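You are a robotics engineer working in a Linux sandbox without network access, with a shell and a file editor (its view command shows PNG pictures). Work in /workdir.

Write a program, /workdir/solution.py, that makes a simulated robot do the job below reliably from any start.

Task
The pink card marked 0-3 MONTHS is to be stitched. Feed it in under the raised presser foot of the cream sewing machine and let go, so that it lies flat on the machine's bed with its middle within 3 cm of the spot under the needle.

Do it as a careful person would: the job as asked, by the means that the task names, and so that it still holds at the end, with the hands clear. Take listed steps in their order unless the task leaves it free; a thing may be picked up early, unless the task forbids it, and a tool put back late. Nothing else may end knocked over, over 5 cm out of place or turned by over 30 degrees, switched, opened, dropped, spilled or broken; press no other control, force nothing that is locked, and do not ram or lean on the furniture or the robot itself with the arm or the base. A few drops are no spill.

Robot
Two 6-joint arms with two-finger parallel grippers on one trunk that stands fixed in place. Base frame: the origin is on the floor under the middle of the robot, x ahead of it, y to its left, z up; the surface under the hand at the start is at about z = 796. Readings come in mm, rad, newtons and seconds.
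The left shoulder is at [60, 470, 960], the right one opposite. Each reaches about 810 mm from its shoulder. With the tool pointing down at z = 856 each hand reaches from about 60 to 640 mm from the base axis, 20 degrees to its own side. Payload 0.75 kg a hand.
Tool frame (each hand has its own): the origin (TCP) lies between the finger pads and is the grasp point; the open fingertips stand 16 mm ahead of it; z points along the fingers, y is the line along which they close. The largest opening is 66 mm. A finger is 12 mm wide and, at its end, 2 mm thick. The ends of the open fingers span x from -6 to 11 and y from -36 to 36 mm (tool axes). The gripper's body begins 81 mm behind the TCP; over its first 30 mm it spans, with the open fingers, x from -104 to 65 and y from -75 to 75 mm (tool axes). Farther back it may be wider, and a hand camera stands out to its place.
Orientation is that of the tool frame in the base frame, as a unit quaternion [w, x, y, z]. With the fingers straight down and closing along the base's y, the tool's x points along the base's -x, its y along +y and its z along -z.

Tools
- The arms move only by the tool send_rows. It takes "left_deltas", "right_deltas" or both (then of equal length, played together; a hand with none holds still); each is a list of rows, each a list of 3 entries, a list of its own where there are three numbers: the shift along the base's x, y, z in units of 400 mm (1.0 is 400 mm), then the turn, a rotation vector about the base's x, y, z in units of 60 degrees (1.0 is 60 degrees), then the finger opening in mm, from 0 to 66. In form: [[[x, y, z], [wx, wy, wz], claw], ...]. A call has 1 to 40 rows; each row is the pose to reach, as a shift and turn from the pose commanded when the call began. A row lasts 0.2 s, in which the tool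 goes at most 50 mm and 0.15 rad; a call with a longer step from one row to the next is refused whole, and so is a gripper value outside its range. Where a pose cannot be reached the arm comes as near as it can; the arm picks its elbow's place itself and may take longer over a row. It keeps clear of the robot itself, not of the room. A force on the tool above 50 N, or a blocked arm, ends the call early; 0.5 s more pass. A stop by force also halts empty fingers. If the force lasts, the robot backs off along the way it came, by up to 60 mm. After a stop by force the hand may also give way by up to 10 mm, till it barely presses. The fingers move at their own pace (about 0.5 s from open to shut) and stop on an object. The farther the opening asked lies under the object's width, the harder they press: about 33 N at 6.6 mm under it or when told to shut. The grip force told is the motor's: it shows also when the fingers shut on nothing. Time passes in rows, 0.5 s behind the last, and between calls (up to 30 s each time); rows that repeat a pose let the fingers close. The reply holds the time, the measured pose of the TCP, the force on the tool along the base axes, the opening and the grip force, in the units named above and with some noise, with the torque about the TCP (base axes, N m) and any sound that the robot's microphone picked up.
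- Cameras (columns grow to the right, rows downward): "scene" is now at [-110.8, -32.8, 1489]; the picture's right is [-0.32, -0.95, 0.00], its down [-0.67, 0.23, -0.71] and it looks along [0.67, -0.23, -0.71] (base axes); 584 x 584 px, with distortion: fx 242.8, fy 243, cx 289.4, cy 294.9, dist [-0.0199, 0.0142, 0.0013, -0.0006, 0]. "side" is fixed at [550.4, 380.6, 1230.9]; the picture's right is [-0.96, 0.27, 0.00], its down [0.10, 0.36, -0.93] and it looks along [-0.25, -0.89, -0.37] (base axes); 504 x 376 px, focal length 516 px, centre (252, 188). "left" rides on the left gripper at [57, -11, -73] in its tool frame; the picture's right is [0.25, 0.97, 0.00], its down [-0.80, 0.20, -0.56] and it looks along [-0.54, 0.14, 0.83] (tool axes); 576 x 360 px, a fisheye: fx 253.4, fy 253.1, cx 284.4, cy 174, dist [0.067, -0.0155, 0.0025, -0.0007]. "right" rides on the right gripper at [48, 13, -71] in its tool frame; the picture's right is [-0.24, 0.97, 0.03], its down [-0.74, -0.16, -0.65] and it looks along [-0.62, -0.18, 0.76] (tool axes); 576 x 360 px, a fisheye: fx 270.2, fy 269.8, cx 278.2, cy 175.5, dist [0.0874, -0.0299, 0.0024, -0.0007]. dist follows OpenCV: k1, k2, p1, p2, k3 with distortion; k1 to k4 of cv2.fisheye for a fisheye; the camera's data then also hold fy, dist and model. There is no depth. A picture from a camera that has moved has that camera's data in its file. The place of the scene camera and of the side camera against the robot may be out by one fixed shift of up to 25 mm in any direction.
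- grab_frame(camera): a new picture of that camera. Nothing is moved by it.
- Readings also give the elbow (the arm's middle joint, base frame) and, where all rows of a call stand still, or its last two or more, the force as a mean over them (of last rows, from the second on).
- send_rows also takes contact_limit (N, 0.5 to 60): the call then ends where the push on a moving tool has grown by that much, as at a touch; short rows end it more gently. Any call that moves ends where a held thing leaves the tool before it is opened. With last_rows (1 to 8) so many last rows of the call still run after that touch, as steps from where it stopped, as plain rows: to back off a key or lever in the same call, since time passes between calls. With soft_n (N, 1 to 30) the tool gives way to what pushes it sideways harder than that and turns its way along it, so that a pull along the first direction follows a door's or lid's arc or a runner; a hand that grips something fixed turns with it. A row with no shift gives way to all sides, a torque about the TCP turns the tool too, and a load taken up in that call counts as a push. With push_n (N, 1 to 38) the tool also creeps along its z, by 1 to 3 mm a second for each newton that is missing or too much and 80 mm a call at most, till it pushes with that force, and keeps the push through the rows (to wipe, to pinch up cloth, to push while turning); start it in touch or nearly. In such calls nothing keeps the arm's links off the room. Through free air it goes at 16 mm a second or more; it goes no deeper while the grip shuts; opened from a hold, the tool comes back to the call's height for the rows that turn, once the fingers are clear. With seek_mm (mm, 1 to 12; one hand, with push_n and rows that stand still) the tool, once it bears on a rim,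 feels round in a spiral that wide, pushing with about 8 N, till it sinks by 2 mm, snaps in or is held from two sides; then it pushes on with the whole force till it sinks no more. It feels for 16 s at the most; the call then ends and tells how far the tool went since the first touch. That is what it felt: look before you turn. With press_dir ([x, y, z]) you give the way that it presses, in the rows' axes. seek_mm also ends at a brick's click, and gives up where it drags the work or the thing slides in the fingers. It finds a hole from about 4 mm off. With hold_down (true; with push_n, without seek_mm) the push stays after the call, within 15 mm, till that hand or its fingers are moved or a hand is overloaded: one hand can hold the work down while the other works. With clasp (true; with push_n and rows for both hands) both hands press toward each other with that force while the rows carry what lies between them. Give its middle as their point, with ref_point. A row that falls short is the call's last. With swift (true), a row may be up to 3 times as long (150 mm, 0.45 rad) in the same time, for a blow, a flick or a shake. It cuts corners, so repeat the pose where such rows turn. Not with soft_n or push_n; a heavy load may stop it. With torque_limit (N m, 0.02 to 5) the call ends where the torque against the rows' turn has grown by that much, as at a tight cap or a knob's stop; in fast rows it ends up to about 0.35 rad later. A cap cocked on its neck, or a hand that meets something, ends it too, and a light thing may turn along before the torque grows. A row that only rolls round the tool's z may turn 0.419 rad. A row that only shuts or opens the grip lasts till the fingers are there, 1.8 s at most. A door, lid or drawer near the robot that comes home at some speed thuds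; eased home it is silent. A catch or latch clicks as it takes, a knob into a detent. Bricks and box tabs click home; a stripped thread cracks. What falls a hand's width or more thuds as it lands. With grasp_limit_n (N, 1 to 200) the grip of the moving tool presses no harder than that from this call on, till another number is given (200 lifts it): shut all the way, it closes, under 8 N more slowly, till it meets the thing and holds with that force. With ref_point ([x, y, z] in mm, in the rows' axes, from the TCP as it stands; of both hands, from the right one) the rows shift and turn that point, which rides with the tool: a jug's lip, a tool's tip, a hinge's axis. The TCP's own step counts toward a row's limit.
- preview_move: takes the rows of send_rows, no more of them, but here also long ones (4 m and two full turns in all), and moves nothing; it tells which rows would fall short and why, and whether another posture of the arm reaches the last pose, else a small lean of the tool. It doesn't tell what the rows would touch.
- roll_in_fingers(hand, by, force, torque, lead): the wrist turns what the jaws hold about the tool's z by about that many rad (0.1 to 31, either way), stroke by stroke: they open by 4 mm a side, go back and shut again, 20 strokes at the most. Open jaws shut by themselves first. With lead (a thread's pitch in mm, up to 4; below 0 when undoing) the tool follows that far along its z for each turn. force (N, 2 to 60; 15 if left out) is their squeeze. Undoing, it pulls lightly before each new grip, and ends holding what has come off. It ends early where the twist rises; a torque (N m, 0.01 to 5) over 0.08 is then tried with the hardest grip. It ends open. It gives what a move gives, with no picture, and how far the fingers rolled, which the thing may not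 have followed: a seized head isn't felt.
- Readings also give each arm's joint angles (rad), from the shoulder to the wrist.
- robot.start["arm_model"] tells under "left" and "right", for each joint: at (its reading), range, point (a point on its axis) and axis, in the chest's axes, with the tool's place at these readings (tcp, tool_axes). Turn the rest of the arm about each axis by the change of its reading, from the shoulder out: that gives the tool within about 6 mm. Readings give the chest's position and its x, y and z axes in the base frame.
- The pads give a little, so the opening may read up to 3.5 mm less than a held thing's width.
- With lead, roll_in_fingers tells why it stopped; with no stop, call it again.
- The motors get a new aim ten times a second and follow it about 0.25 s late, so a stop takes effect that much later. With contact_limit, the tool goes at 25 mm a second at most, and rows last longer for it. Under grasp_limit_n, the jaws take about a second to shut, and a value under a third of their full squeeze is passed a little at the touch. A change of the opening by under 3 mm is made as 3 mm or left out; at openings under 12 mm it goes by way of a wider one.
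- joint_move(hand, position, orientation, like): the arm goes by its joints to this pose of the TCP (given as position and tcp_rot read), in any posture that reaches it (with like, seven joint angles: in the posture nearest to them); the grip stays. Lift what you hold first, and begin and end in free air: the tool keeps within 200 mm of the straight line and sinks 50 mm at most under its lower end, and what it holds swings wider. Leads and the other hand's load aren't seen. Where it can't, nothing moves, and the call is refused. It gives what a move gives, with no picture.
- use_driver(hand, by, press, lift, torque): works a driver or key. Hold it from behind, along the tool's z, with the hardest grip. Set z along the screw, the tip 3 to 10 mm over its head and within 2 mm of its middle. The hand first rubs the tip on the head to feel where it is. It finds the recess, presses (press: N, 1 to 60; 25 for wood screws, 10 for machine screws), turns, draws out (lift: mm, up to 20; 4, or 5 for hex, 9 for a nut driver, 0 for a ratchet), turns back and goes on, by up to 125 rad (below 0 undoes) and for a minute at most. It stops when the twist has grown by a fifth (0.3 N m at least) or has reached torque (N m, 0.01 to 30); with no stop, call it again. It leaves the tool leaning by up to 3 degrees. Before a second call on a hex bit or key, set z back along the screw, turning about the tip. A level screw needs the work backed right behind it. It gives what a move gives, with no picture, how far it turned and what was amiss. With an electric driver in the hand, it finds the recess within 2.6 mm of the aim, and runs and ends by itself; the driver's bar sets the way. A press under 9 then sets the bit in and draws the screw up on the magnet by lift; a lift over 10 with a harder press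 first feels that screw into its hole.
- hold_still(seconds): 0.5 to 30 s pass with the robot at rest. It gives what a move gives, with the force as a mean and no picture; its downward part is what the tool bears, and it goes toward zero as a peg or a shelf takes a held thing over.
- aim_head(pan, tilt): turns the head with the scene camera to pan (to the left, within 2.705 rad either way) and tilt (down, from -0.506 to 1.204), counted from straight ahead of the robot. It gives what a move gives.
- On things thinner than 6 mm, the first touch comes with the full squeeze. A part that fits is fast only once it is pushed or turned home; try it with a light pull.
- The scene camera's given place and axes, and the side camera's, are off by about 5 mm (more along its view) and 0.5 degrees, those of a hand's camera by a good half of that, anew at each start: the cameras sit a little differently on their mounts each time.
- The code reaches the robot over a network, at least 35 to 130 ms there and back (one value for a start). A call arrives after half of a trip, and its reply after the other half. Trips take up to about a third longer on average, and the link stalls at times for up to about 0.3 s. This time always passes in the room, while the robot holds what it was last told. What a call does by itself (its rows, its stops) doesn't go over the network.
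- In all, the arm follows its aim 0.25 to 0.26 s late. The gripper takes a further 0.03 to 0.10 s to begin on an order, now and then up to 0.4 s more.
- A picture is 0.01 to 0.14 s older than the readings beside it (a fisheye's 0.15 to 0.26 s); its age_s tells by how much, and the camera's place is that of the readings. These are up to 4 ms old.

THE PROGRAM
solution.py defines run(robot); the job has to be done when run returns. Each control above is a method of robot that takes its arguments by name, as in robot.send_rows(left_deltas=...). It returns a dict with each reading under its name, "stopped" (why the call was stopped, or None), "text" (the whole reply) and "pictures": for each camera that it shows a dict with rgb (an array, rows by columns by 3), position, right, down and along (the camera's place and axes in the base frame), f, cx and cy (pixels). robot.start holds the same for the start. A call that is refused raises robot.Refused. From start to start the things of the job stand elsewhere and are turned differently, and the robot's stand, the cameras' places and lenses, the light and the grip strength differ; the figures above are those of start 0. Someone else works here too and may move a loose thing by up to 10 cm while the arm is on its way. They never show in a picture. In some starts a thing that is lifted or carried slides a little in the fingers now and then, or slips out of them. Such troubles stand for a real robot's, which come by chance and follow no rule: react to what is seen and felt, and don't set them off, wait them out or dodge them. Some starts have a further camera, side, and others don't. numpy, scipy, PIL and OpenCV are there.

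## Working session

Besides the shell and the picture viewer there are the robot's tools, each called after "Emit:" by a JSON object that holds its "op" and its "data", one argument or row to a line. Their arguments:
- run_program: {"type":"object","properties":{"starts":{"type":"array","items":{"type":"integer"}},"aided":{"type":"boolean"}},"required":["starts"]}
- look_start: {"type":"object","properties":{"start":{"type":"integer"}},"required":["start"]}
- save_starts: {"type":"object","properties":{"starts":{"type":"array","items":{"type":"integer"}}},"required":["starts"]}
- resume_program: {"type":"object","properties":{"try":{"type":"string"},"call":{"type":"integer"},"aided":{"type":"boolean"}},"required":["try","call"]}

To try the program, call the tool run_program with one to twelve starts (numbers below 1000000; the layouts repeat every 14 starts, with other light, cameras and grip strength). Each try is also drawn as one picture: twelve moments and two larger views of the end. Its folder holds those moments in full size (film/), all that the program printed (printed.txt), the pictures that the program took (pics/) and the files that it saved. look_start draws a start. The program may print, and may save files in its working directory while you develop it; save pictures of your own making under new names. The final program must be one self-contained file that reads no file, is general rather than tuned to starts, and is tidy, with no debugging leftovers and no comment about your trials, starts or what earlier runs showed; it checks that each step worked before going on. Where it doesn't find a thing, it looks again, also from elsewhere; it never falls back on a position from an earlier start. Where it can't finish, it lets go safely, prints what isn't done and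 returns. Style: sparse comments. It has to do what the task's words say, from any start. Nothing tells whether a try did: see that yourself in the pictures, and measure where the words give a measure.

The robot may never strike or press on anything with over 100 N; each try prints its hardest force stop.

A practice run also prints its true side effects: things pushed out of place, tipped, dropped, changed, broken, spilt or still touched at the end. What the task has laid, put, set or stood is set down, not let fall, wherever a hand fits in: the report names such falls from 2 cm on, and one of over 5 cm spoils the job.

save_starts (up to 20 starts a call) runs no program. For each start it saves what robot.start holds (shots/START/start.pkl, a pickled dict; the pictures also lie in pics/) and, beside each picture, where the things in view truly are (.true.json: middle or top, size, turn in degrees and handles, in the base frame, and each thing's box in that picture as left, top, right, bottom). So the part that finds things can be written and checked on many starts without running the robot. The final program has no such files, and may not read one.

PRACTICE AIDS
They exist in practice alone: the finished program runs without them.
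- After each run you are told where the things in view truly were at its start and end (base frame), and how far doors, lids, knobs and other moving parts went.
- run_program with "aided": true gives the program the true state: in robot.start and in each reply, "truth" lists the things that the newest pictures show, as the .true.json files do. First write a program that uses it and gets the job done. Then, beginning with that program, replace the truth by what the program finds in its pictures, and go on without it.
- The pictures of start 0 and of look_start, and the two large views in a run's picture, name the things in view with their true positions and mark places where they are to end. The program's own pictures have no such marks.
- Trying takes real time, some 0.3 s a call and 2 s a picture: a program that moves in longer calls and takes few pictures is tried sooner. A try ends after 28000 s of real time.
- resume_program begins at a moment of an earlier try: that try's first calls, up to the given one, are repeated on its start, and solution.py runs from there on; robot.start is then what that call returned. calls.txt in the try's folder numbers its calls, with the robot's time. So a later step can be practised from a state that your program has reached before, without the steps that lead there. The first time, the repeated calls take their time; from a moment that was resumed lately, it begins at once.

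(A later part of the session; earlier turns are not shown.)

View /workdir/m1.png

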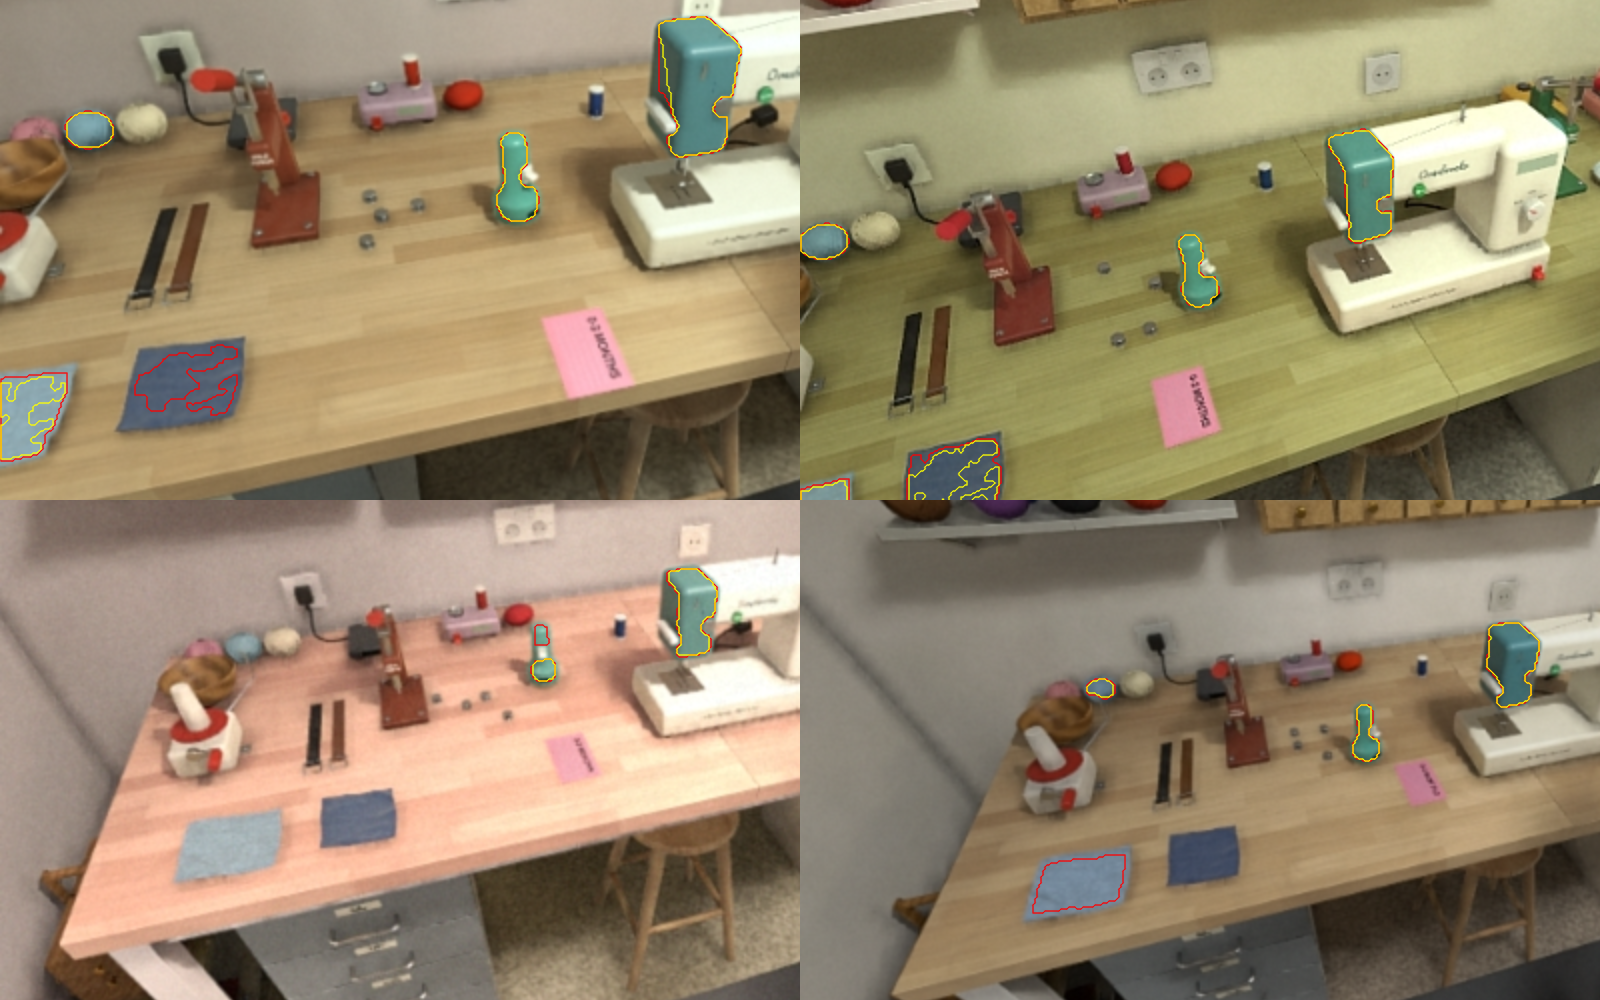

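Emit:
{"op": "run_program", "data": {
  "starts": [100,101,102,103,104,105,106,107,108,109,110,111],
  "aided": true
}}

```text
start 100: the program ran to its end; ended at 126 s after 75 calls; force stops 0; side effects: none; picture: runs/027_start100/film.png
truly, at the start (base frame, mm): store card middle [517.0, -226.0, 807.0], turned 173.0 degrees; sewing machine bed top [490.0, -482.0, 871.0], turned -97.0 degrees; sewing machine sew button middle [448.0, -524.0, 1013.0], slid to -0.0 (shut 0.0, open 3.0); sewing machine foot lever middle [483.0, -415.0, 992.0], turned to 0.1 degrees (shut 0.0, open 50.0); sewing machine needle bar middle [490.0, -463.0, 936.0], slid to 1.0 (shut 0.0, open 25.0); sewing machine presser foot middle [504.0, -465.0, 912.0], slid to 0.0 (shut 0.0, open 21.0); sewing machine middle [488.0, -576.0, 951.0], turned -97.0 degrees; sewing machine stitch dial middle [398.0, -689.0, 955.0], turned to 0.0 degrees (shut 0.0, open 120.0); blue bib middle [481.0, 314.0, 806.0], its own corners [[553.0, 375.0, 806.0], [435.0, 392.0, 806.0], [411.0, 256.0, 806.0], [530.0, 239.0, 807.0]], 100% lying open; hook rail second hook middle [597.0, 723.0, 1017.0], turned to 42.0 degrees (shut 0.0, open 42.0); hook rail first hook middle [540.0, 762.0, 1031.0], turned to 0.0 degrees (shut 0.0, open 42.0); yarn winder crank middle [640.0, 330.0, 861.0], turned to -0.0 degrees (shut 0.0, open 360.0); sewing machine power switch middle [384.0, -714.0, 832.0], slid to -0.0 (shut 0.0, open 13.0); yarn winder cone middle [732.0, 344.0, 891.0], turned to -0.0 degrees (shut 0.0, open 360.0); denim patch middle [458.0, 129.0, 807.0], its own corners [[525.0, 177.0, 806.0], [415.0, 192.0, 810.0], [394.0, 84.0, 806.0], [504.0, 69.0, 806.0]], 100% lying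 open; hook rail middle hook middle [723.0, 739.0, 1031.0], turned to 0.0 degrees (shut 0.0, open 42.0)
truly, at the end (base frame, mm): store card middle [486.0, -459.0, 872.0], turned 84.0 degrees; sewing machine bed top [490.0, -482.0, 871.0], turned -97.0 degrees; sewing machine sew button middle [448.0, -524.0, 1013.0], slid to -0.0 (shut 0.0, open 3.0); sewing machine stitch dial middle [398.0, -689.0, 955.0], turned to 0.0 degrees (shut 0.0, open 120.0); sewing machine hand wheel middle [465.0, -764.0, 1006.0], turned to 0.0 degrees (shut 0.0, open 360.0); hook rail first hook middle [540.0, 762.0, 1031.0], turned to 0.0 degrees (shut 0.0, open 42.0); sewing machine middle [488.0, -576.0, 951.0], turned -97.0 degrees; sewing machine foot lever middle [483.0, -415.0, 992.0], turned to 0.1 degrees (shut 0.0, open 50.0); sewing machine needle bar middle [491.0, -464.0, 935.0], slid to 1.3 (shut 0.0, open 25.0); hook rail second hook middle [597.0, 723.0, 1017.0], turned to 42.0 degrees (shut 0.0, open 42.0); sewing machine power switch middle [384.0, -714.0, 832.0], slid to -0.0 (shut 0.0, open 13.0)
truly, parts that move: sewing machine sew button slides from 0 (shut) to 3 (open) mm: -0 at the start, -0 to -0 on the way, -0 at the end; sewing machine foot lever turns from 0 (shut) to 50 (open) degrees: 0.1 at the start, 0.1 to 0.1 on the way, 0.1 at the end; sewing machine needle bar slides from 0 (shut) to 25 (open) mm: 1 at the start, 1 to 1.3 on the way, 1.3 at the end; sewing machine presser foot slides from 0 (shut) to 21 (open) mm: 0 at the start, 0 to 0 on the way, 0 at the end; sewing machine stitch dial turns from 0 (shut) to 120 (open) degrees: 0 at the start, 0 to 0 on the way, 0 at the end; hook rail second hook turns from 0 (shut) to 42 (open) degrees: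 42 at the start, 42 to 42 on the way, 42 at the end; hook rail first hook turns from 0 (shut) to 42 (open) degrees: 0 at the start, 0 to 0 on the way, 0 at the end; yarn winder crank turns from 0 (shut) to 360 (open) degrees: -0 at the start, -0 to -0 on the way, -0 at the end
slide take_and_feed Done: the card lies on the bed, its middle 6 mm from the needle.

start 101: the program ran to its end; ended at 139 s after 80 calls; force stops 0; side effects: none; picture: runs/027_start101/film.png
truly, at the start (base frame, mm): store card middle [375.0, -211.0, 909.0], turned 178.0 degrees; sewing machine bed top [555.0, -430.0, 981.0], turned -92.0 degrees; sewing machine sew button middle [513.0, -481.0, 1140.0], slid to -0.0 (shut 0.0, open 3.0); sewing machine foot lever middle [541.0, -356.0, 1117.0], turned to 0.1 degrees (shut 0.0, open 50.0); sewing machine needle bar middle [554.0, -409.0, 1053.0], slid to 1.0 (shut 0.0, open 28.0); blue bib middle [467.0, 459.0, 908.0], its own corners [[542.0, 534.0, 908.0], [408.0, 541.0, 908.0], [395.0, 387.0, 908.0], [529.0, 380.0, 909.0]], 100% lying open; sewing machine presser foot middle [569.0, -410.0, 1027.0], slid to 0.0 (shut 0.0, open 24.0); sewing machine middle [562.0, -535.0, 1071.0], turned -92.0 degrees; sewing machine stitch dial middle [472.0, -671.0, 1075.0], turned to 0.0 degrees (shut 0.0, open 120.0); yarn winder crank middle [643.0, 492.0, 970.0], turned to -0.0 degrees (shut 0.0, open 360.0); denim patch middle [460.0, 250.0, 909.0], its own corners [[529.0, 310.0, 908.0], [406.0, 315.0, 913.0], [392.0, 193.0, 908.0], [516.0, 186.0, 908.0]], 100% lying open; sewing machine power switch middle [459.0, -699.0, 937.0], slid to -0.0 (shut 0.0, open 15.0); yarn winder cone middle [744.0, 516.0, 1003.0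], turned to -0.0 degrees (shut 0.0, open 360.0); fabric shaver power switch middle [639.0, -210.0, 996.0], slid to -0.0 (shut 0.0, open 15.0); bag strap middle [738.0, 323.0, 909.0], turned 178.0 degrees; fabric shaver middle [663.0, -196.0, 978.0], turned -61.0 degrees
truly, at the end (base frame, mm): store card middle [539.0, -400.0, 982.0], turned 150.0 degrees; sewing machine bed top [555.0, -430.0, 981.0], turned -92.0 degrees; sewing machine stitch dial middle [472.0, -671.0, 1075.0], turned to 0.0 degrees (shut 0.0, open 120.0); sewing machine sew button middle [513.0, -481.0, 1140.0], slid to -0.0 (shut 0.0, open 3.0); sewing machine hand wheel middle [555.0, -748.0, 1132.0], turned to 0.0 degrees (shut 0.0, open 360.0); sewing machine power switch middle [459.0, -699.0, 937.0], slid to -0.0 (shut 0.0, open 15.0); sewing machine middle [562.0, -535.0, 1071.0], turned -92.0 degrees; blue bib middle [467.0, 459.0, 908.0], its own corners [[542.0, 534.0, 908.0], [408.0, 541.0, 908.0], [395.0, 387.0, 908.0], [529.0, 380.0, 909.0]], 100% lying open; hook rail first hook middle [489.0, 965.0, 1161.0], turned to 0.0 degrees (shut 0.0, open 42.0); sewing machine needle bar middle [554.0, -409.0, 1053.0], slid to 1.3 (shut 0.0, open 28.0); sewing machine foot lever middle [541.0, -356.0, 1117.0], turned to 0.1 degrees (shut 0.0, open 50.0)
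truly, parts that move: sewing machine sew button slides from 0 (shut) to 3 (open) mm: -0 at the start, -0 to -0 on the way, -0 at the end; sewing machine foot lever turns from 0 (shut) to 50 (open) degrees: 0.1 at the start, 0.1 to 0.1 on the way, 0.1 at the end; sewing machine needle bar slides from 0 (shut) to 28 (open) mm: 1 at the start, 1 to 1.3 on the way, 1.3 at the end; sewing machine presser foot slides from 0 (shut) to 24 (open) mm: 0 at the start, 0 to 0 on the way, 0 at the end; sewing machine stitch dial turns from 0 (shut) to 120 (open) degrees: 0 at the start, 0 to 0 on the way, 0 at the end; yarn winder crank turns from 0 (shut) to 360 (open) degrees: -0 at the start, -0 to -0 on the way, -0 at the end; sewing machine power switch slides from 0 (shut) to 15 (open) mm: -0 at the start, -0 to -0 on the way, -0 at the end; yarn winder cone turns from 0 (shut) to 360 (open) degrees: -0 at the start, -0 to -0 on the way, -0 at the end
slide take_and_feed Done: the card lies on the bed, its middle 16 mm from the needle.

start 102: the program ran to its end; ended at 200 s after 152 calls; force stops 0; side effects: card tipped; picture: runs/027_start102/film.png
truly, at the start (base frame, mm): store card middle [458.0, 41.0, 804.0], turned -175.0 degrees; sewing machine bed top [585.0, -266.0, 868.0], turned -85.0 degrees; sewing machine sew button middle [553.0, -315.0, 1009.0], slid to -0.0 (shut 0.0, open 3.0); sewing machine foot lever middle [564.0, -202.0, 988.0], turned to 0.1 degrees (shut 0.0, open 50.0); sewing machine needle bar middle [581.0, -247.0, 932.0], slid to 1.0 (shut 0.0, open 25.0); sewing machine presser foot middle [594.0, -246.0, 909.0], slid to 0.0 (shut 0.0, open 21.0); sewing machine middle [602.0, -357.0, 948.0], turned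 -85.0 degrees; sewing machine stitch dial middle [538.0, -486.0, 951.0], turned to 0.0 degrees (shut 0.0, open 120.0); fabric shaver power switch middle [633.0, -24.0, 881.0], slid to -0.0 (shut 0.0, open 13.0); denim patch middle [427.0, 322.0, 804.0], its own corners [[482.0, 383.0, 804.0], [372.0, 374.0, 807.0], [374.0, 265.0, 804.0], [484.0, 273.0, 804.0]], 100% lying open; sewing machine power switch middle [529.0, -513.0, 829.0], slid to -0.0 (shut 0.0, open 13.0); belt punch lever middle [662.0, 253.0, 1019.0], turned to -0.0 degrees (shut 0.0, open 32.0); bobbin middle [602.0, 121.0, 808.0], turned -156.0 degrees; bobbin middle [611.0, 75.0, 808.0], turned -151.0 degrees; fabric shaver middle [652.0, -7.0, 865.0], turned -49.0 degrees
truly, at the end (base frame, mm): store card middle [492.0, -298.0, 844.0], turned -175.0 degrees; sewing machine bed top [585.0, -266.0, 868.0], turned -85.0 degrees; sewing machine stitch dial middle [538.0, -486.0, 951.0], turned to 0.0 degrees (shut 0.0, open 120.0)
truly, parts that move: sewing machine sew button slides from 0 (shut) to 3 (open) mm: -0 at the start, -0 to -0 on the way, -0 at the end; sewing machine foot lever turns from 0 (shut) to 50 (open) degrees: 0.1 at the start, 0.1 to 0.1 on the way, 0.1 at the end; sewing machine needle bar slides from 0 (shut) to 25 (open) mm: 1 at the start, 1 to 1.2 on the way, 1.2 at the end; sewing machine presser foot slides from 0 (shut) to 21 (open) mm: 0 at the start, 0 to 0 on the way, 0 at the end; sewing machine stitch dial turns from 0 (shut) to 120 (open) degrees: 0 at the start, 0 to 0 on the way, 0 at the end; fabric shaver power switch slides from 0 (shut) to 13 (open) mm: -0 at the start, -0 to -0 on the way, -0 at the end; sewing machine power switch slides from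 0 (shut) to 13 (open) mm: -0 at the start, -0 to -0 on the way, -0 at the end; belt punch lever turns from 0 (shut) to 32 (open) degrees: -0 at the start, -0 to -0 on the way, -0 at the end
slide take_and_feed Setback: the card is not in the fingers. Setback: the card is not seen lying flat on the bench or the bed. Setback: the card is not seen lying flat on the bench or the bed. Setback: the card is not seen lying flat on the bench or the bed. Setback: the card is not seen lying flat on the bench or the bed. Setback: the card is not seen lying flat on the bench or the bed. Setback: the card is not seen lying flat on the bench or the bed. Not done: the card does not lie under the needle.

start 103: the program ran to its end; ended at 144 s after 81 calls; force stops 0; side effects: none; picture: runs/027_start103/film.png
truly, at the start (base frame, mm): store card middle [493.0, 132.0, 891.0], turned -174.0 degrees; sewing machine bed top [626.0, -104.0, 962.0], turned -84.0 degrees; sewing machine sew button middle [592.0, -160.0, 1120.0], slid to -0.0 (shut 0.0, open 3.0); sewing machine foot lever middle [602.0, -33.0, 1097.0], turned to 0.1 degrees (shut 0.0, open 50.0); sewing machine needle bar middle [622.0, -83.0, 1035.0], slid to 1.0 (shut 0.0, open 28.0); sewing machine presser foot middle [637.0, -82.0, 1009.0], slid to 0.0 (shut 0.0, open 24.0); sewing machine stitch dial middle [579.0, -351.0, 1056.0], turned to 0.0 degrees (shut 0.0, open 120.0); sewing machine middle [648.0, -206.0, 1052.0], turned -84.0 degrees; bobbin middle [611.0, 358.0, 896.0], turned -154.0 degrees
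truly, at the end (base frame, mm): store card middle [624.0, -80.0, 964.0], turned 173.0 degrees; sewing machine bed top [626.0, -104.0, 962.0], turned -84.0 degrees; denim patch middle [436.0, 551.0, 891.0], its own corners [[496.0, 620.0, 891.0], [374.0, 608.0, 895.0], [378.0, 486.0, 891.0], [501.0, 497.0, 891.0]], 100% lying open
truly, parts that move: sewing machine sew button slides from 0 (shut) to 3 (open) mm: -0 at the start, -0 to -0 on the way, -0 at the end; sewing machine foot lever turns from 0 (shut) to 50 (open) degrees: 0.1 at the start, 0.1 to 0.1 on the way, 0.1 at the end; sewing machine needle bar slides from 0 (shut) to 28 (open) mm: 1 at the start, 1 to 1.4 on the way, 1.4 at the end; sewing machine presser foot slides from 0 (shut) to 24 (open) mm: 0 at the start, 0 to 0 on the way, 0 at the end; sewing machine stitch dial turns from 0 (shut) to 120 (open) degrees: 0 at the start, 0 to 0 on the way, 0 at the end; fabric shaver power switch slides from 0 (shut) to 15 (open) mm: -0 at the start, -0 to -0 on the way, -0 at the end; sewing machine power switch slides from 0 (shut) to 15 (open) mm: -0 at the start, -0 to -0 on the way, -0 at the end; belt punch ram slides from 0 (shut) to 39 (open) mm: -0 at the start, -0 to -0 on the way, -0 at the end
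slide take_and_feed Done: the card lies on the bed, its middle 4 mm from the needle.

start 104: the program ran to its end; ended at 132 s after 82 calls; force stops 0; side effects: none; picture: runs/027_start104/film.png
truly, at the start (base frame, mm): store card middle [375.0, -5.0, 920.0], turned -179.0 degrees; sewing machine bed top [497.0, -168.0, 994.0], turned -89.0 degrees; sewing machine sew button middle [456.0, -223.0, 1158.0], slid to -0.0 (shut 0.0, open 3.0); sewing machine foot lever middle [479.0, -92.0, 1134.0], turned to 0.1 degrees (shut 0.0, open 50.0); sewing machine needle bar middle [495.0, -146.0, 1069.0], slid to 1.0 (shut 0.0, open 29.0); sewing machine presser foot middle [510.0, -146.0, 1042.0], slid to 0.0 (shut 0.0, open 25.0); sewing machine middle [510.0, -275.0, 1087.0], turned -89.0 degrees; sewing machine stitch dial middle [425.0, -420.0, 1091.0], turned to 0.0 degrees (shut 0.0, open 120.0); fabric shaver power switch middle [584.0, 155.0, 1010.0], slid to -0.0 (shut 0.0, open 15.0); sewing machine power switch middle [413.0, -450.0, 949.0], slid to -0.0 (shut 0.0, open 15.0); fabric shaver middle [611.0, 144.0, 991.0], turned -112.0 degrees; sewing machine hand wheel middle [514.0, -495.0, 1150.0], turned to -0.0 degrees (shut 0.0, open 360.0); bobbin middle [565.0, 263.0, 925.0], turned 167.0 degrees
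truly, at the end (base frame, mm): store card middle [496.0, -143.0, 995.0], turned 152.0 degrees; sewing machine bed top [497.0, -168.0, 994.0], turned -89.0 degrees; sewing machine stitch dial middle [425.0, -420.0, 1091.0], turned to 0.0 degrees (shut 0.0, open 120.0); sewing machine hand wheel middle [514.0, -495.0, 1150.0], turned to 0.0 degrees (shut 0.0, open 360.0); denim patch middle [363.0, 528.0, 920.0], its own corners [[431.0, 593.0, 919.0], [303.0, 592.0, 924.0], [296.0, 465.0, 919.0], [424.0, 466.0, 919.0]], 100% lying open; blue bib middle [359.0, 744.0, 919.0], its own corners [[432.0, 824.0, 919.0], [294.0, 825.0, 919.0], [288.0, 666.0, 919.0], [426.0, 665.0, 920.0]], 100% lying open; sewing machine power switch middle [413.0, -450.0, 949.0], slid to -0.0 (shut 0.0, open 15.0); snap press lever middle [650.0, -672.0, 1170.0], turned to -0.0 degrees (shut 0.0, open 32.0)
truly, parts that move: sewing machine sew button slides from 0 (shut) to 3 (open) mm: -0 at the start, -0 to -0 on the way, -0 at the end; sewing machine foot lever turns from 0 (shut) to 50 (open) degrees: 0.1 at the start, 0.1 to 0.1 on the way, 0.1 at the end; sewing machine needle bar slides from 0 (shut) to 29 (open) mm: 1 at the start, 1 to 1.3 on the way, 1.3 at the end; sewing machine presser foot slides from 0 (shut) to 25 (open) mm: 0 at the start, 0 to 0 on the way, 0 at the end; sewing machine stitch dial turns from 0 (shut) to 120 (open) degrees: 0 at the start, 0 to 0 on the way, 0 at the end; fabric shaver power switch slides from 0 (shut) to 15 (open) mm: -0 at the start, -0 to -0 on the way, -0 at the end; sewing machine power switch slides from 0 (shut) to 15 (open) mm: -0 at the start, -0 to -0 on the way, -0 at the end; sewing machine hand wheel turns from 0 (shut)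 to 360 (open) degrees: -0 at the start, -0 to -0 on the way, 0 at the end
slide take_and_feed Done: the card lies on the bed, its middle 4 mm from the needle.

start 105: the program ran to its end; ended at 133 s after 79 calls; force stops 0; side effects: none; picture: runs/027_start105/film.png
truly, at the start (base frame, mm): store card middle [524.0, -55.0, 910.0], turned -178.0 degrees; sewing machine bed top [584.0, -335.0, 983.0], turned -88.0 degrees; sewing machine sew button middle [545.0, -389.0, 1144.0], slid to -0.0 (shut 0.0, open 3.0); sewing machine foot lever middle [564.0, -260.0, 1121.0], turned to 0.1 degrees (shut 0.0, open 50.0); sewing machine needle bar middle [581.0, -313.0, 1057.0], slid to 1.0 (shut 0.0, open 29.0); blue bib middle [427.0, 560.0, 909.0], its own corners [[497.0, 641.0, 909.0], [361.0, 638.0, 909.0], [359.0, 482.0, 909.0], [495.0, 484.0, 910.0]], 100% lying open; denim patch middle [435.0, 347.0, 910.0], its own corners [[501.0, 413.0, 909.0], [375.0, 409.0, 914.0], [371.0, 284.0, 909.0], [497.0, 287.0, 909.0]], 100% lying open; sewing machine presser foot middle [596.0, -313.0, 1030.0], slid to 0.0 (shut 0.0, open 24.0); sewing machine middle [599.0, -440.0, 1075.0], turned -88.0 degrees; sewing machine stitch dial middle [518.0, -584.0, 1078.0], turned to 0.0 degrees (shut 0.0, open 120.0); yarn winder crank middle [602.0, 606.0, 972.0], turned to -0.0 degrees (shut 0.0, open 360.0)
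truly, at the end (base frame, mm): store card middle [573.0, -306.0, 984.0], turned 162.0 degrees; sewing machine bed top [584.0, -335.0, 983.0], turned -88.0 degrees; sewing machine stitch dial middle [518.0, -584.0, 1078.0], turned to 0.0 degrees (shut 0.0, open 120.0); blue bib middle [427.0, 560.0, 909.0], its own corners [[497.0, 641.0, 909.0], [361.0, 638.0, 909.0], [359.0, 482.0, 909.0], [495.0, 484.0, 910.0]], 100% lying open; sewing machine hand wheel middle [608.0, -656.0, 1137.0], turned to 0.0 degrees (shut 0.0, open 360.0); sewing machine power switch middle [507.0, -614.0, 938.0], slid to -0.0 (shut 0.0, open 15.0); sewing machine sew button middle [545.0, -389.0, 1144.0], slid to -0.0 (shut 0.0, open 3.0); sewing machine middle [599.0, -440.0, 1075.0], turned -88.0 degrees; yarn winder crank middle [602.0, 606.0, 972.0], turned to -0.0 degrees (shut 0.0, open 360.0)
truly, parts that move: sewing machine sew button slides from 0 (shut) to 3 (open) mm: -0 at the start, -0 to -0 on the way, -0 at the end; sewing machine foot lever turns from 0 (shut) to 50 (open) degrees: 0.1 at the start, 0.1 to 0.1 on the way, 0.1 at the end; sewing machine needle bar slides from 0 (shut) to 29 (open) mm: 1 at the start, 1 to 1.2 on the way, 1.2 at the end; sewing machine presser foot slides from 0 (shut) to 24 (open) mm: 0 at the start, 0 to 0 on the way, 0 at the end; sewing machine stitch dial turns from 0 (shut) to 120 (open) degrees: 0 at the start, 0 to 0 on the way, 0 at the end; yarn winder crank turns from 0 (shut) to 360 (open) degrees: -0 at the start, -0 to -0 on the way, -0 at the end; sewing machine hand wheel turns from 0 (shut) to 360 (open) degrees: -0 at the start, -0 to -0 on the way, 0 at the end; sewing machine power switch slides from 0 (shut) to 15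 (open) mm: -0 at the start, -0 to -0 on the way, -0 at the end
slide take_and_feed Done: the card lies on the bed, its middle 11 mm from the needle.

start 106: the program ran to its end; ended at 163 s after 103 calls; force stops 0; side effects: none; picture: runs/027_start106/film.png
truly, at the start (base frame, mm): store card middle [348.0, -34.0, 801.0], turned -179.0 degrees; sewing machine bed top [520.0, -257.0, 865.0], turned -89.0 degrees; sewing machine sew button middle [484.0, -304.0, 1006.0], slid to -0.0 (shut 0.0, open 3.0); sewing machine foot lever middle [504.0, -191.0, 986.0], turned to 0.1 degrees (shut 0.0, open 50.0); sewing machine stitch dial middle [456.0, -473.0, 949.0], turned to 0.0 degrees (shut 0.0, open 120.0); sewing machine needle bar middle [518.0, -238.0, 929.0], slid to 1.0 (shut 0.0, open 25.0); sewing machine middle [530.0, -349.0, 945.0], turned -89.0 degrees; sewing machine presser foot middle [531.0, -238.0, 906.0], slid to 0.0 (shut 0.0, open 21.0); bobbin middle [543.0, 140.0, 805.0], turned 174.0 degrees; fabric shaver power switch middle [647.0, 18.0, 879.0], slid to -0.0 (shut 0.0, open 13.0); sewing machine power switch middle [446.0, -499.0, 826.0], slid to -0.0 (shut 0.0, open 13.0); bobbin middle [620.0, 75.0, 805.0], turned 153.0 degrees; fabric shaver middle [663.0, -2.0, 863.0], turned -142.0 degrees; denim patch middle [408.0, 343.0, 801.0], its own corners [[466.0, 398.0, 801.0], [356.0, 398.0, 805.0], [350.0, 289.0, 801.0], [460.0, 289.0, 801.0]], 100% lying open; belt punch lever middle [636.0, 256.0, 1016.0], turned to -0.0 degrees (shut 0.0, open 32.0)
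truly, at the end (base frame, mm): store card middle [514.0, -238.0, 866.0], turned 120.0 degrees; sewing machine bed top [520.0, -257.0, 865.0], turned -89.0 degrees; sewing machine hand wheel middle [533.0, -538.0, 1000.0], turned to 0.0 degrees (shut 0.0, open 360.0); sewing machine stitch dial middle [456.0, -473.0, 949.0], turned to 0.0 degrees (shut 0.0, open 120.0)
truly, parts that move: sewing machine sew button slides from 0 (shut) to 3 (open) mm: -0 at the start, -0 to -0 on the way, -0 at the end; sewing machine foot lever turns from 0 (shut) to 50 (open) degrees: 0.1 at the start, 0.1 to 0.1 on the way, 0.1 at the end; sewing machine stitch dial turns from 0 (shut) to 120 (open) degrees: 0 at the start, 0 to 0 on the way, 0 at the end; sewing machine needle bar slides from 0 (shut) to 25 (open) mm: 1 at the start, 1 to 1.3 on the way, 1.3 at the end; sewing machine presser foot slides from 0 (shut) to 21 (open) mm: 0 at the start, 0 to 0 on the way, 0 at the end; fabric shaver power switch slides from 0 (shut) to 13 (open) mm: -0 at the start, -0 to -0 on the way, -0 at the end; sewing machine power switch slides from 0 (shut) to 13 (open) mm: -0 at the start, -0 to -0 on the way, -0 at the end; belt punch lever turns from 0 (shut) to 32 (open) degrees: -0 at the start, -0 to -0 on the way, -0 at the end
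slide slide take_and_feed Done: the card lies on the bed, its middle 3 mm from the needle.

start 107: the program ran to its end; ended at 181 s after 97 calls; force stops 0; side effects: none; picture: runs/027_start107/film.png
truly, at the start (base frame, mm): store card middle [581.0, -269.0, 835.0], turned -180.0 degrees; sewing machine bed top [619.0, -474.0, 901.0], turned -90.0 degrees; blue bib middle [510.0, 337.0, 835.0], its own corners [[576.0, 408.0, 835.0], [453.0, 410.0, 835.0], [446.0, 269.0, 835.0], [569.0, 267.0, 836.0]], 100% lying open; sewing machine foot lever middle [603.0, -406.0, 1026.0], turned to 0.1 degrees (shut 0.0, open 50.0); sewing machine sew button middle [582.0, -522.0, 1047.0], slid to -0.0 (shut 0.0, open 3.0); yarn winder crank middle [670.0, 373.0, 891.0], turned to -0.0 degrees (shut 0.0, open 360.0); hook rail second hook middle [577.0, 768.0, 1051.0], turned to 42.0 degrees (shut 0.0, open 42.0); hook rail first hook middle [514.0, 801.0, 1066.0], turned to 0.0 degrees (shut 0.0, open 42.0); sewing machine needle bar middle [617.0, -455.0, 968.0], slid to 1.0 (shut 0.0, open 26.0); sewing machine presser foot middle [630.0, -455.0, 944.0], slid to 0.0 (shut 0.0, open 22.0); yarn winder cone middle [761.0, 398.0, 921.0], turned to -0.0 degrees (shut 0.0, open 360.0); hook rail third hook middle [640.0, 801.0, 1066.0], turned to 0.0 degrees (shut 0.0, open 42.0); sewing machine middle [629.0, -570.0, 984.0], turned -90.0 degrees; sewing machine stitch dial middle [551.0, -696.0, 987.0], turned to 0.0 degrees (shut 0.0, open 120.0); denim patch middle [510.0, 145.0, 835.0], its own corners [[571.0, 202.0, 835.0], [458.0, 204.0, 839.0], [450.0, 91.0, 835.0], [564.0, 89.0, 835.0]], 100% lying open; fabric shaver power switch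 middle [662.0, -198.0, 915.0], slid to -0.0 (shut 0.0, open 13.0)
truly, at the end (base frame, mm): store card middle [615.0, -449.0, 902.0], turned 134.0 degrees; sewing machine bed top [619.0, -474.0, 901.0], turned -90.0 degrees; hook rail first hook middle [514.0, 801.0, 1066.0], turned to 0.0 degrees (shut 0.0, open 42.0); sewing machine stitch dial middle [551.0, -696.0, 987.0], turned to 0.0 degrees (shut 0.0, open 120.0); sewing machine sew button middle [582.0, -522.0, 1047.0], slid to -0.0 (shut 0.0, open 3.0); hook rail second hook middle [577.0, 768.0, 1051.0], turned to 42.0 degrees (shut 0.0, open 42.0)
truly, parts that move: sewing machine foot lever turns from 0 (shut) to 50 (open) degrees: 0.1 at the start, 0.1 to 0.1 on the way, 0.1 at the end; sewing machine sew button slides from 0 (shut) to 3 (open) mm: -0 at the start, -0 to -0 on the way, -0 at the end; yarn winder crank turns from 0 (shut) to 360 (open) degrees: -0 at the start, -0 to -0 on the way, -0 at the end; hook rail second hook turns from 0 (shut) to 42 (open) degrees: 42 at the start, 42 to 42 on the way, 42 at the end; hook rail first hook turns from 0 (shut) to 42 (open) degrees: 0 at the start, 0 to 0 on the way, 0 at the end; sewing machine needle bar slides from 0 (shut) to 26 (open) mm: 1 at the start, 1 to 1.4 on the way, 1.3 at the end; sewing machine presser foot slides from 0 (shut) to 22 (open) mm: 0 at the start, 0 to 0 on the way, 0 at the end; yarn winder cone turns from 0 (shut) to 360 (open) degrees: -0 at the start, -0 to -0 on the way, -0 at the end
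slide take_and_feed slide Done: the card lies on the bed, its middle 6 mm from the needle.

start 108: the program ran to its end; ended at 175 s after 100 calls; force stops 0; side effects: none; picture: runs/027_start108/film.png
truly, at the start (base frame, mm): store card middle [438.0, -43.0, 933.0], turned 179.0 degrees; sewing machine bed top [500.0, -272.0, 1007.0], turned -91.0 degrees; sewing machine sew button middle [457.0, -325.0, 1171.0], slid to -0.0 (shut 0.0, open 3.0); sewing machine foot lever middle [485.0, -196.0, 1147.0], turned to 0.1 degrees (shut 0.0, open 50.0); sewing machine needle bar middle [499.0, -251.0, 1082.0], slid to 1.0 (shut 0.0, open 29.0); sewing machine presser foot middle [514.0, -251.0, 1055.0], slid to 0.0 (shut 0.0, open 25.0); denim patch middle [394.0, 426.0, 933.0], its own corners [[465.0, 488.0, 933.0], [338.0, 492.0, 938.0], [326.0, 366.0, 933.0], [453.0, 361.0, 933.0]], 100% lying open; sewing machine middle [509.0, -380.0, 1100.0], turned -91.0 degrees; sewing machine stitch dial middle [418.0, -520.0, 1104.0], turned to 0.0 degrees (shut 0.0, open 120.0); blue bib middle [400.0, 641.0, 933.0], its own corners [[475.0, 718.0, 933.0], [338.0, 724.0, 933.0], [326.0, 566.0, 933.0], [463.0, 560.0, 934.0]], 100% lying open; sewing machine power switch middle [405.0, -550.0, 962.0], slid to -0.0 (shut 0.0, open 15.0); yarn winder crank middle [580.0, 676.0, 997.0], turned to -0.0 degrees (shut 0.0, open 360.0); belt punch lever middle [656.0, 316.0, 1183.0], turned to -0.0 degrees (shut 0.0, open 32.0); belt punch ram middle [688.0, 315.0, 1091.0], slid to -0.0 (shut 0.0, open 41.0); bag strap middle [678.0, 455.0, 934.0], turned 179.0 degrees; bag strap middle [679.0, 504.0, 934.0], turned 179.0 degrees
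truly, at the end (base frame, mm): store card middle [489.0, -245.0, 1009.0], turned 144.0 degrees; sewing machine bed top [500.0, -272.0, 1007.0], turned -91.0 degrees; sewing machine stitch dial middle [418.0, -520.0, 1104.0], turned to 0.0 degrees (shut 0.0, open 120.0); sewing machine power switch middle [405.0, -550.0, 962.0], slid to -0.0 (shut 0.0, open 15.0); blue bib middle [400.0, 641.0, 933.0], its own corners [[475.0, 718.0, 933.0], [338.0, 724.0, 933.0], [326.0, 566.0, 933.0], [463.0, 560.0, 934.0]], 100% lying open; sewing machine sew button middle [457.0, -325.0, 1171.0], slid to -0.0 (shut 0.0, open 3.0); sewing machine middle [509.0, -380.0, 1100.0], turned -91.0 degrees; denim patch middle [394.0, 426.0, 933.0], its own corners [[465.0, 488.0, 933.0], [338.0, 492.0, 938.0], [326.0, 366.0, 933.0], [453.0, 361.0, 933.0]], 100% lying open; yarn winder crank middle [580.0, 676.0, 997.0], turned to -0.0 degrees (shut 0.0, open 360.0); snap press lever middle [631.0, -781.0, 1183.0], turned to -0.0 degrees (shut 0.0, open 32.0)
truly, parts that move: sewing machine sew button slides from 0 (shut) to 3 (open) mm: -0 at the start, -0 to -0 on the way, -0 at the end; sewing machine foot lever turns from 0 (shut) to 50 (open) degrees: 0.1 at the start, 0.1 to 0.1 on the way, 0.1 at the end; sewing machine needle bar slides from 0 (shut) to 29 (open) mm: 1 at the start, 1 to 1.4 on the way, 1.4 at the end; sewing machine presser foot slides from 0 (shut) to 25 (open) mm: 0 at the start, 0 to 0 on the way, 0 at the end; sewing machine stitch dial turns from 0 (shut) to 120 (open) degrees: 0 at the start, 0 to 0 on the way, 0 at the end; sewing machine power switch slides from 0 (shut) to 15 (open) mm: -0 at the start, -0 to -0 on the way, -0 at the end; yarn winder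 crank turns from 0 (shut) to 360 (open) degrees: -0 at the start, -0 to -0 on the way, -0 at the end; belt punch lever turns from 0 (shut) to 32 (open) degrees: -0 at the start, -0 to -0 on the way, -0 at the end
slide take_and_feed slide Done: the card lies on the bed, its middle 10 mm from the needle.

start 109: the program ran to its end; ended at 146 s after 101 calls; force stops 0; side effects: none; picture: runs/027_start109/film.png
truly, at the start (base frame, mm): store card middle [568.0, -347.0, 925.0], turned -174.0 degrees; sewing machine bed top [632.0, -616.0, 999.0], turned -84.0 degrees; sewing machine foot lever middle [608.0, -542.0, 1138.0], turned to 0.1 degrees (shut 0.0, open 50.0); blue bib middle [422.0, 276.0, 925.0], its own corners [[487.0, 362.0, 925.0], [351.0, 352.0, 925.0], [358.0, 194.0, 925.0], [495.0, 204.0, 926.0]], 100% lying open; hook rail second hook middle [449.0, 764.0, 1167.0], turned to 42.0 degrees (shut 0.0, open 42.0); hook rail first hook middle [375.0, 793.0, 1183.0], turned to 0.0 degrees (shut 0.0, open 42.0); fabric shaver power switch middle [669.0, -266.0, 1015.0], slid to -0.0 (shut 0.0, open 15.0); yarn winder crank middle [596.0, 333.0, 988.0], turned to -0.0 degrees (shut 0.0, open 360.0); sewing machine presser foot middle [643.0, -593.0, 1047.0], slid to 0.0 (shut 0.0, open 25.0); sewing machine sew button middle [596.0, -673.0, 1162.0], slid to -0.0 (shut 0.0, open 3.0); fabric shaver middle [692.0, -284.0, 996.0], turned -127.0 degrees; thermostat dial middle [138.0, 764.0, 1386.0], turned to 120.0 degrees (shut 0.0, open 240.0); yarn winder cone middle [695.0, 372.0, 1022.0], turned to -0.0 degrees (shut 0.0, open 360.0)
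truly, at the end (base frame, mm): store card middle [628.0, -588.0, 1000.0], turned 154.0 degrees; sewing machine bed top [632.0, -616.0, 999.0], turned -84.0 degrees; hook rail first hook middle [375.0, 793.0, 1183.0], turned to 0.0 degrees (shut 0.0, open 42.0); thermostat dial middle [138.0, 764.0, 1386.0], turned to 120.0 degrees (shut 0.0, open 240.0); hook rail second hook middle [449.0, 764.0, 1167.0], turned to 42.0 degrees (shut 0.0, open 42.0); sewing machine sew button middle [596.0, -673.0, 1162.0], slid to -0.0 (shut 0.0, open 3.0); sewing machine foot lever middle [608.0, -542.0, 1138.0], turned to 0.1 degrees (shut 0.0, open 50.0); sewing machine stitch dial middle [581.0, -871.0, 1095.0], turned to 0.0 degrees (shut 0.0, open 120.0)
truly, parts that move: sewing machine foot lever turns from 0 (shut) to 50 (open) degrees: 0.1 at the start, 0.1 to 0.1 on the way, 0.1 at the end; hook rail second hook turns from 0 (shut) to 42 (open) degrees: 42 at the start, 42 to 42 on the way, 42 at the end; hook rail first hook turns from 0 (shut) to 42 (open) degrees: 0 at the start, 0 to 0 on the way, 0 at the end; fabric shaver power switch slides from 0 (shut) to 15 (open) mm: -0 at the start, -0 to -0 on the way, -0 at the end; yarn winder crank turns from 0 (shut) to 360 (open) degrees: -0 at the start, -0 to -0 on the way, -0 at the end; sewing machine presser foot slides from 0 (shut) to 25 (open) mm: 0 at the start, 0 to 0 on the way, 0 at the end; sewing machine sew button slides from 0 (shut) to 3 (open) mm: -0 at the start, -0 to -0 on the way, -0 at the end; thermostat dial turns from 0 (shut) to 240 (open) degrees: 120 at the start, 120 to 120 on the way, 120 at the end
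slide take_and_feed slide Done: the card lies on the bed, its middle 6 mm from the needle.

start 110: the program ran to its end; ended at 121 s after 75 calls; force stops 0; side effects: none; picture: runs/027_start110/film.png
truly, at the start (base frame, mm): store card middle [354.0, -24.0, 833.0], turned -178.0 degrees; sewing machine bed top [538.0, -216.0, 898.0], turned -88.0 degrees; sewing machine sew button middle [503.0, -265.0, 1044.0], slid to -0.0 (shut 0.0, open 3.0); sewing machine foot lever middle [520.0, -149.0, 1023.0], turned to 0.1 degrees (shut 0.0, open 50.0); sewing machine needle bar middle [536.0, -197.0, 965.0], slid to 1.0 (shut 0.0, open 26.0); sewing machine presser foot middle [549.0, -196.0, 941.0], slid to 0.0 (shut 0.0, open 22.0); sewing machine stitch dial middle [479.0, -441.0, 985.0], turned to 0.0 degrees (shut 0.0, open 120.0); sewing machine middle [552.0, -311.0, 981.0], turned -88.0 degrees; sewing machine power switch middle [469.0, -468.0, 858.0], slid to -0.0 (shut 0.0, open 13.0); bobbin middle [571.0, 151.0, 837.0], turned 139.0 degrees; fabric shaver power switch middle [652.0, 66.0, 913.0], slid to -0.0 (shut 0.0, open 13.0); bobbin middle [626.0, 126.0, 837.0], turned -127.0 degrees; fabric shaver middle [675.0, 54.0, 896.0], turned -118.0 degrees; denim patch middle [406.0, 399.0, 833.0], its own corners [[465.0, 458.0, 832.0], [351.0, 455.0, 836.0], [348.0, 342.0, 832.0], [461.0, 345.0, 832.0]], 100% lying open
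truly, at the end (base frame, mm): store card middle [522.0, -184.0, 900.0], turned 123.0 degrees; sewing machine bed top [538.0, -216.0, 898.0], turned -88.0 degrees; sewing machine stitch dial middle [479.0, -441.0, 985.0], turned to 0.0 degrees (shut 0.0, open 120.0); sewing machine hand wheel middle [559.0, -506.0, 1037.0], turned to 0.0 degrees (shut 0.0, open 360.0); blue bib middle [398.0, 591.0, 832.0], its own corners [[462.0, 664.0, 832.0], [339.0, 662.0, 832.0], [337.0, 521.0, 832.0], [460.0, 523.0, 833.0]], 100% lying open
truly, parts that move: sewing machine sew button slides from 0 (shut) to 3 (open) mm: -0 at the start, -0 to -0 on the way, -0 at the end; sewing machine foot lever turns from 0 (shut) to 50 (open) degrees: 0.1 at the start, 0.1 to 0.1 on the way, 0.1 at the end; sewing machine needle bar slides from 0 (shut) to 26 (open) mm: 1 at the start, 1 to 1.3 on the way, 1.3 at the end; sewing machine presser foot slides from 0 (shut) to 22 (open) mm: 0 at the start, 0 to 0 on the way, 0 at the end; sewing machine stitch dial turns from 0 (shut) to 120 (open) degrees: 0 at the start, 0 to 0 on the way, 0 at the end; sewing machine power switch slides from 0 (shut) to 13 (open) mm: -0 at the start, -0 to -0 on the way, -0 at the end; fabric shaver power switch slides from 0 (shut) to 13 (open) mm: -0 at the start, -0 to -0 on the way, -0 at the end; sewing machine hand wheel turns from 0 (shut) to 360 (open) degrees: -0 at the start, -0 to -0 on the way, 0 at the end
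slide take_and_feed Done: the card lies on the bed, its middle 18 mm from the needle.

start 111: the program ran to its end; ended at 147 s after 80 calls; force stops 0; side effects: none; picture: runs/027_start111/film.png
truly, at the start (base frame, mm): store card middle [657.0, -218.0, 812.0], turned 180.0 degrees; sewing machine bed top [719.0, -468.0, 877.0], turned -90.0 degrees; sewing machine sew button middle [682.0, -515.0, 1021.0], slid to -0.0 (shut 0.0, open 3.0); sewing machine foot lever middle [704.0, -401.0, 1000.0], turned to 0.1 degrees (shut 0.0, open 50.0); sewing machine needle bar middle [717.0, -449.0, 943.0], slid to 1.0 (shut 0.0, open 26.0); sewing machine presser foot middle [731.0, -449.0, 919.0], slid to 0.0 (shut 0.0, open 22.0); sewing machine middle [728.0, -563.0, 959.0], turned -90.0 degrees; denim patch middle [615.0, 146.0, 812.0], its own corners [[676.0, 201.0, 812.0], [564.0, 204.0, 815.0], [555.0, 92.0, 812.0], [668.0, 90.0, 812.0]], 100% lying open
truly, at the end (base frame, mm): store card middle [713.0, -436.0, 878.0], turned 165.0 degrees; sewing machine bed top [719.0, -468.0, 877.0], turned -90.0 degrees
truly, parts that move: sewing machine sew button slides from 0 (shut) to 3 (open) mm: -0 at the start, -0 to -0 on the way, -0 at the end; sewing machine foot lever turns from 0 (shut) to 50 (open) degrees: 0.1 at the start, 0.1 to 0.1 on the way, 0.1 at the end; sewing machine needle bar slides from 0 (shut) to 26 (open) mm: 1 at the start, 1 to 1.3 on the way, 1.3 at the end; sewing machine presser foot slides from 0 (shut) to 22 (open) mm: 0 at the start, 0 to 0 on the way, 0 at the end; fabric shaver power switch slides from 0 (shut) to 13 (open) mm: -0 at the start, -0 to -0 on the way, -0 at the end; sewing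 machine stitch dial turns from 0 (shut) to 120 (open) degrees: 0 at the start, 0 to 0 on the way, 0 at the end; belt punch ram slides from 0 (shut) to 36 (open) mm: -0 at the start, -0 to -0 on the way, -0 at the end; belt punch lever turns from 0 (shut) to 32 (open) degrees: -0 at the start, -0 to -0 on the way, -0 at the end
slide take_and_feed Done: the card lies on the bed, its middle 12 mm from the needle.
```

```bash
cd /workdir/dev; sed -n '/> take_and_feed/,$p' ../runs/027_start102/trace.txt | cut -c1-200 | sed -n '16,50p'; grep plan_take ../runs/027_start102/trace.txt | tail -1 | cut -c1-420; ls ../runs | tail -30 | tr '\n' ' '
```

```text
   #56 pic right [9] ([362.0, 25.0, 804.0], -166.0, 0)
  gauge_on_card 8 O([ 6.4  0.1 -0.7  2.7  2.  -1.9] sc1.00 [1. 1. 1. 1.])
   #57 pic scene [10] ([362.0, 25.0, 804.0], -166.0, 0)
   #58 t103.8 r follow n4 [-18.    3.8 -63.8] miss [ 1.2  0.3 -0.8] at [293.6 -33.2 842.7] w 65.7 F [-0. -2.  6.] 
   #59 t105.0 r reach n3 [  3.3   6.3 -18.2] miss [-1.   1.4  1.4] at [295.9 -25.5 825.9] w 65.7 F [-4. -9.  8.] 
   #60 pic scene [11] ([362.0, 25.0, 804.0], -166.0, 0)
   #61 t106.6 r reach n5 [24.7 33.3 -4.4] miss [-0.5 -1.3 -2. ] at [320.1   6.5 819.5] w 65.7 F [ -6. -10.   6.] 
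   #62 pic scene [12] ([362.0, 25.0, 804.0], -166.0, 0)
   #63 t110.4 r trace n16 [ 1.3  2.4 34. ] miss [-1.8  1.5 -0.8] at [319.6  10.4 852.7] w 1.4 F [ -2.  -2. -10.] 
   #64 t112.2 r follow n6 [36.6  1.9 46.9] miss [ 1.7 -1.8 -0.1] at [357.9  10.5 899.5] w 1.4 F [1. 4. 6.] 
   #65 pic right [13] ([412.0, 45.0, 896.0], -165.0, 10)
  holds 1.4 True
   #66 pic scene [14] ([412.0, 45.0, 896.0], -165.0, 10)
  find_held 0.1s P([ 43.8 -27.    0. ] -39.5)
   #67 t115.8 r reach n14 [  56.6 -241.1   -0. ] miss [-0.5  2.3  2.2] at [ 414.  -228.3  901.7] w 0.6 F [  5.   7. -10.] 
   #68 pic right [15] ([481.0, -254.0, 902.0], 146.0, 3)
  holds 0.6 False
   #69 pic right [16] ([481.0, -254.0, 902.0], 146.0, 3)
   #70 pic right [17] ([481.0, -254.0, 902.0], 146.0, 3)
  holds 0.6 False
   #71 pic right [18] ([481.0, -255.0, 902.0], 146.0, 3)
Setback: the card is not in the fingers.
> step ()
   #72 t118.1 r travel n7 [ 44.1 -62.9  46.9] miss [0.2 0.5 3. ] at [ 458.3 -290.7  951.6] w 65.8 F [-2.  3. -6.] 
   #73 joint_move [0.33, -0.14, 0.0, 2.3, 0.57, 0.1, 0.67]
   #74 t123.0 r travel n16 [-222.6 -305.1  267. ] miss [ 1.6 -2.2  1.5] at [ 232.1 -631.  1228.3] w 65.8 F [ -2.   6. -13.] 
   #75 pic scene [19] ([492.0, -298.0, 844.0], -175.0, 45)
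  see_card 0.7s None
   #77 pic scene [20] ([492.0, -298.0, 844.0], -175.0, 45)
  see_card 0.2s None
   #79 pic scene [21] ([492.0, -298.0, 844.0], -175.0, 45)
  see_card 0.7s None
   #81 pic scene [22] ([492.0, -298.0, 844.0], -175.0, 45)
  see_card 0.8s None
   #83 pic scene [23] ([492.0, -298.0, 844.0], -175.0, 45)
  plan_take 7.7s {card=P([365.7  22.7 799.2] 14.3) yaw=55.600 held=P([ 34.2 -23.6   0. ] -41.3) scoop=([327.    7.9 820.8] R[55.6 26.  90. ]) joints=[ 1.1  0.3  2.2  0.2 -0.5  1.4] feed={card=P([ 588.7 -239.3  862.7] -35.6) yaw=0 tip=[ 552.4 -219.2  862.7] shed=([ 537.7 -220.6  885.9] R[ 5.6 22.  90. ]) joints=[ 0.8  0.3  2.3  0.8 -1.   1.2]}}
019_start8 020_start3 021_start7 022_start7 023_start10 023_start11 023_start13 023_start3 023_start7 023_start9 024_start42 024_start43 024_start44 024_start46 024_start47 024_start48 024_start50 024_start54 027_start100 027_start101 027_start102 027_start103 027_start104 027_start105 027_start106 027_start107 027_start108 027_start109 027_start110 027_start111 
```

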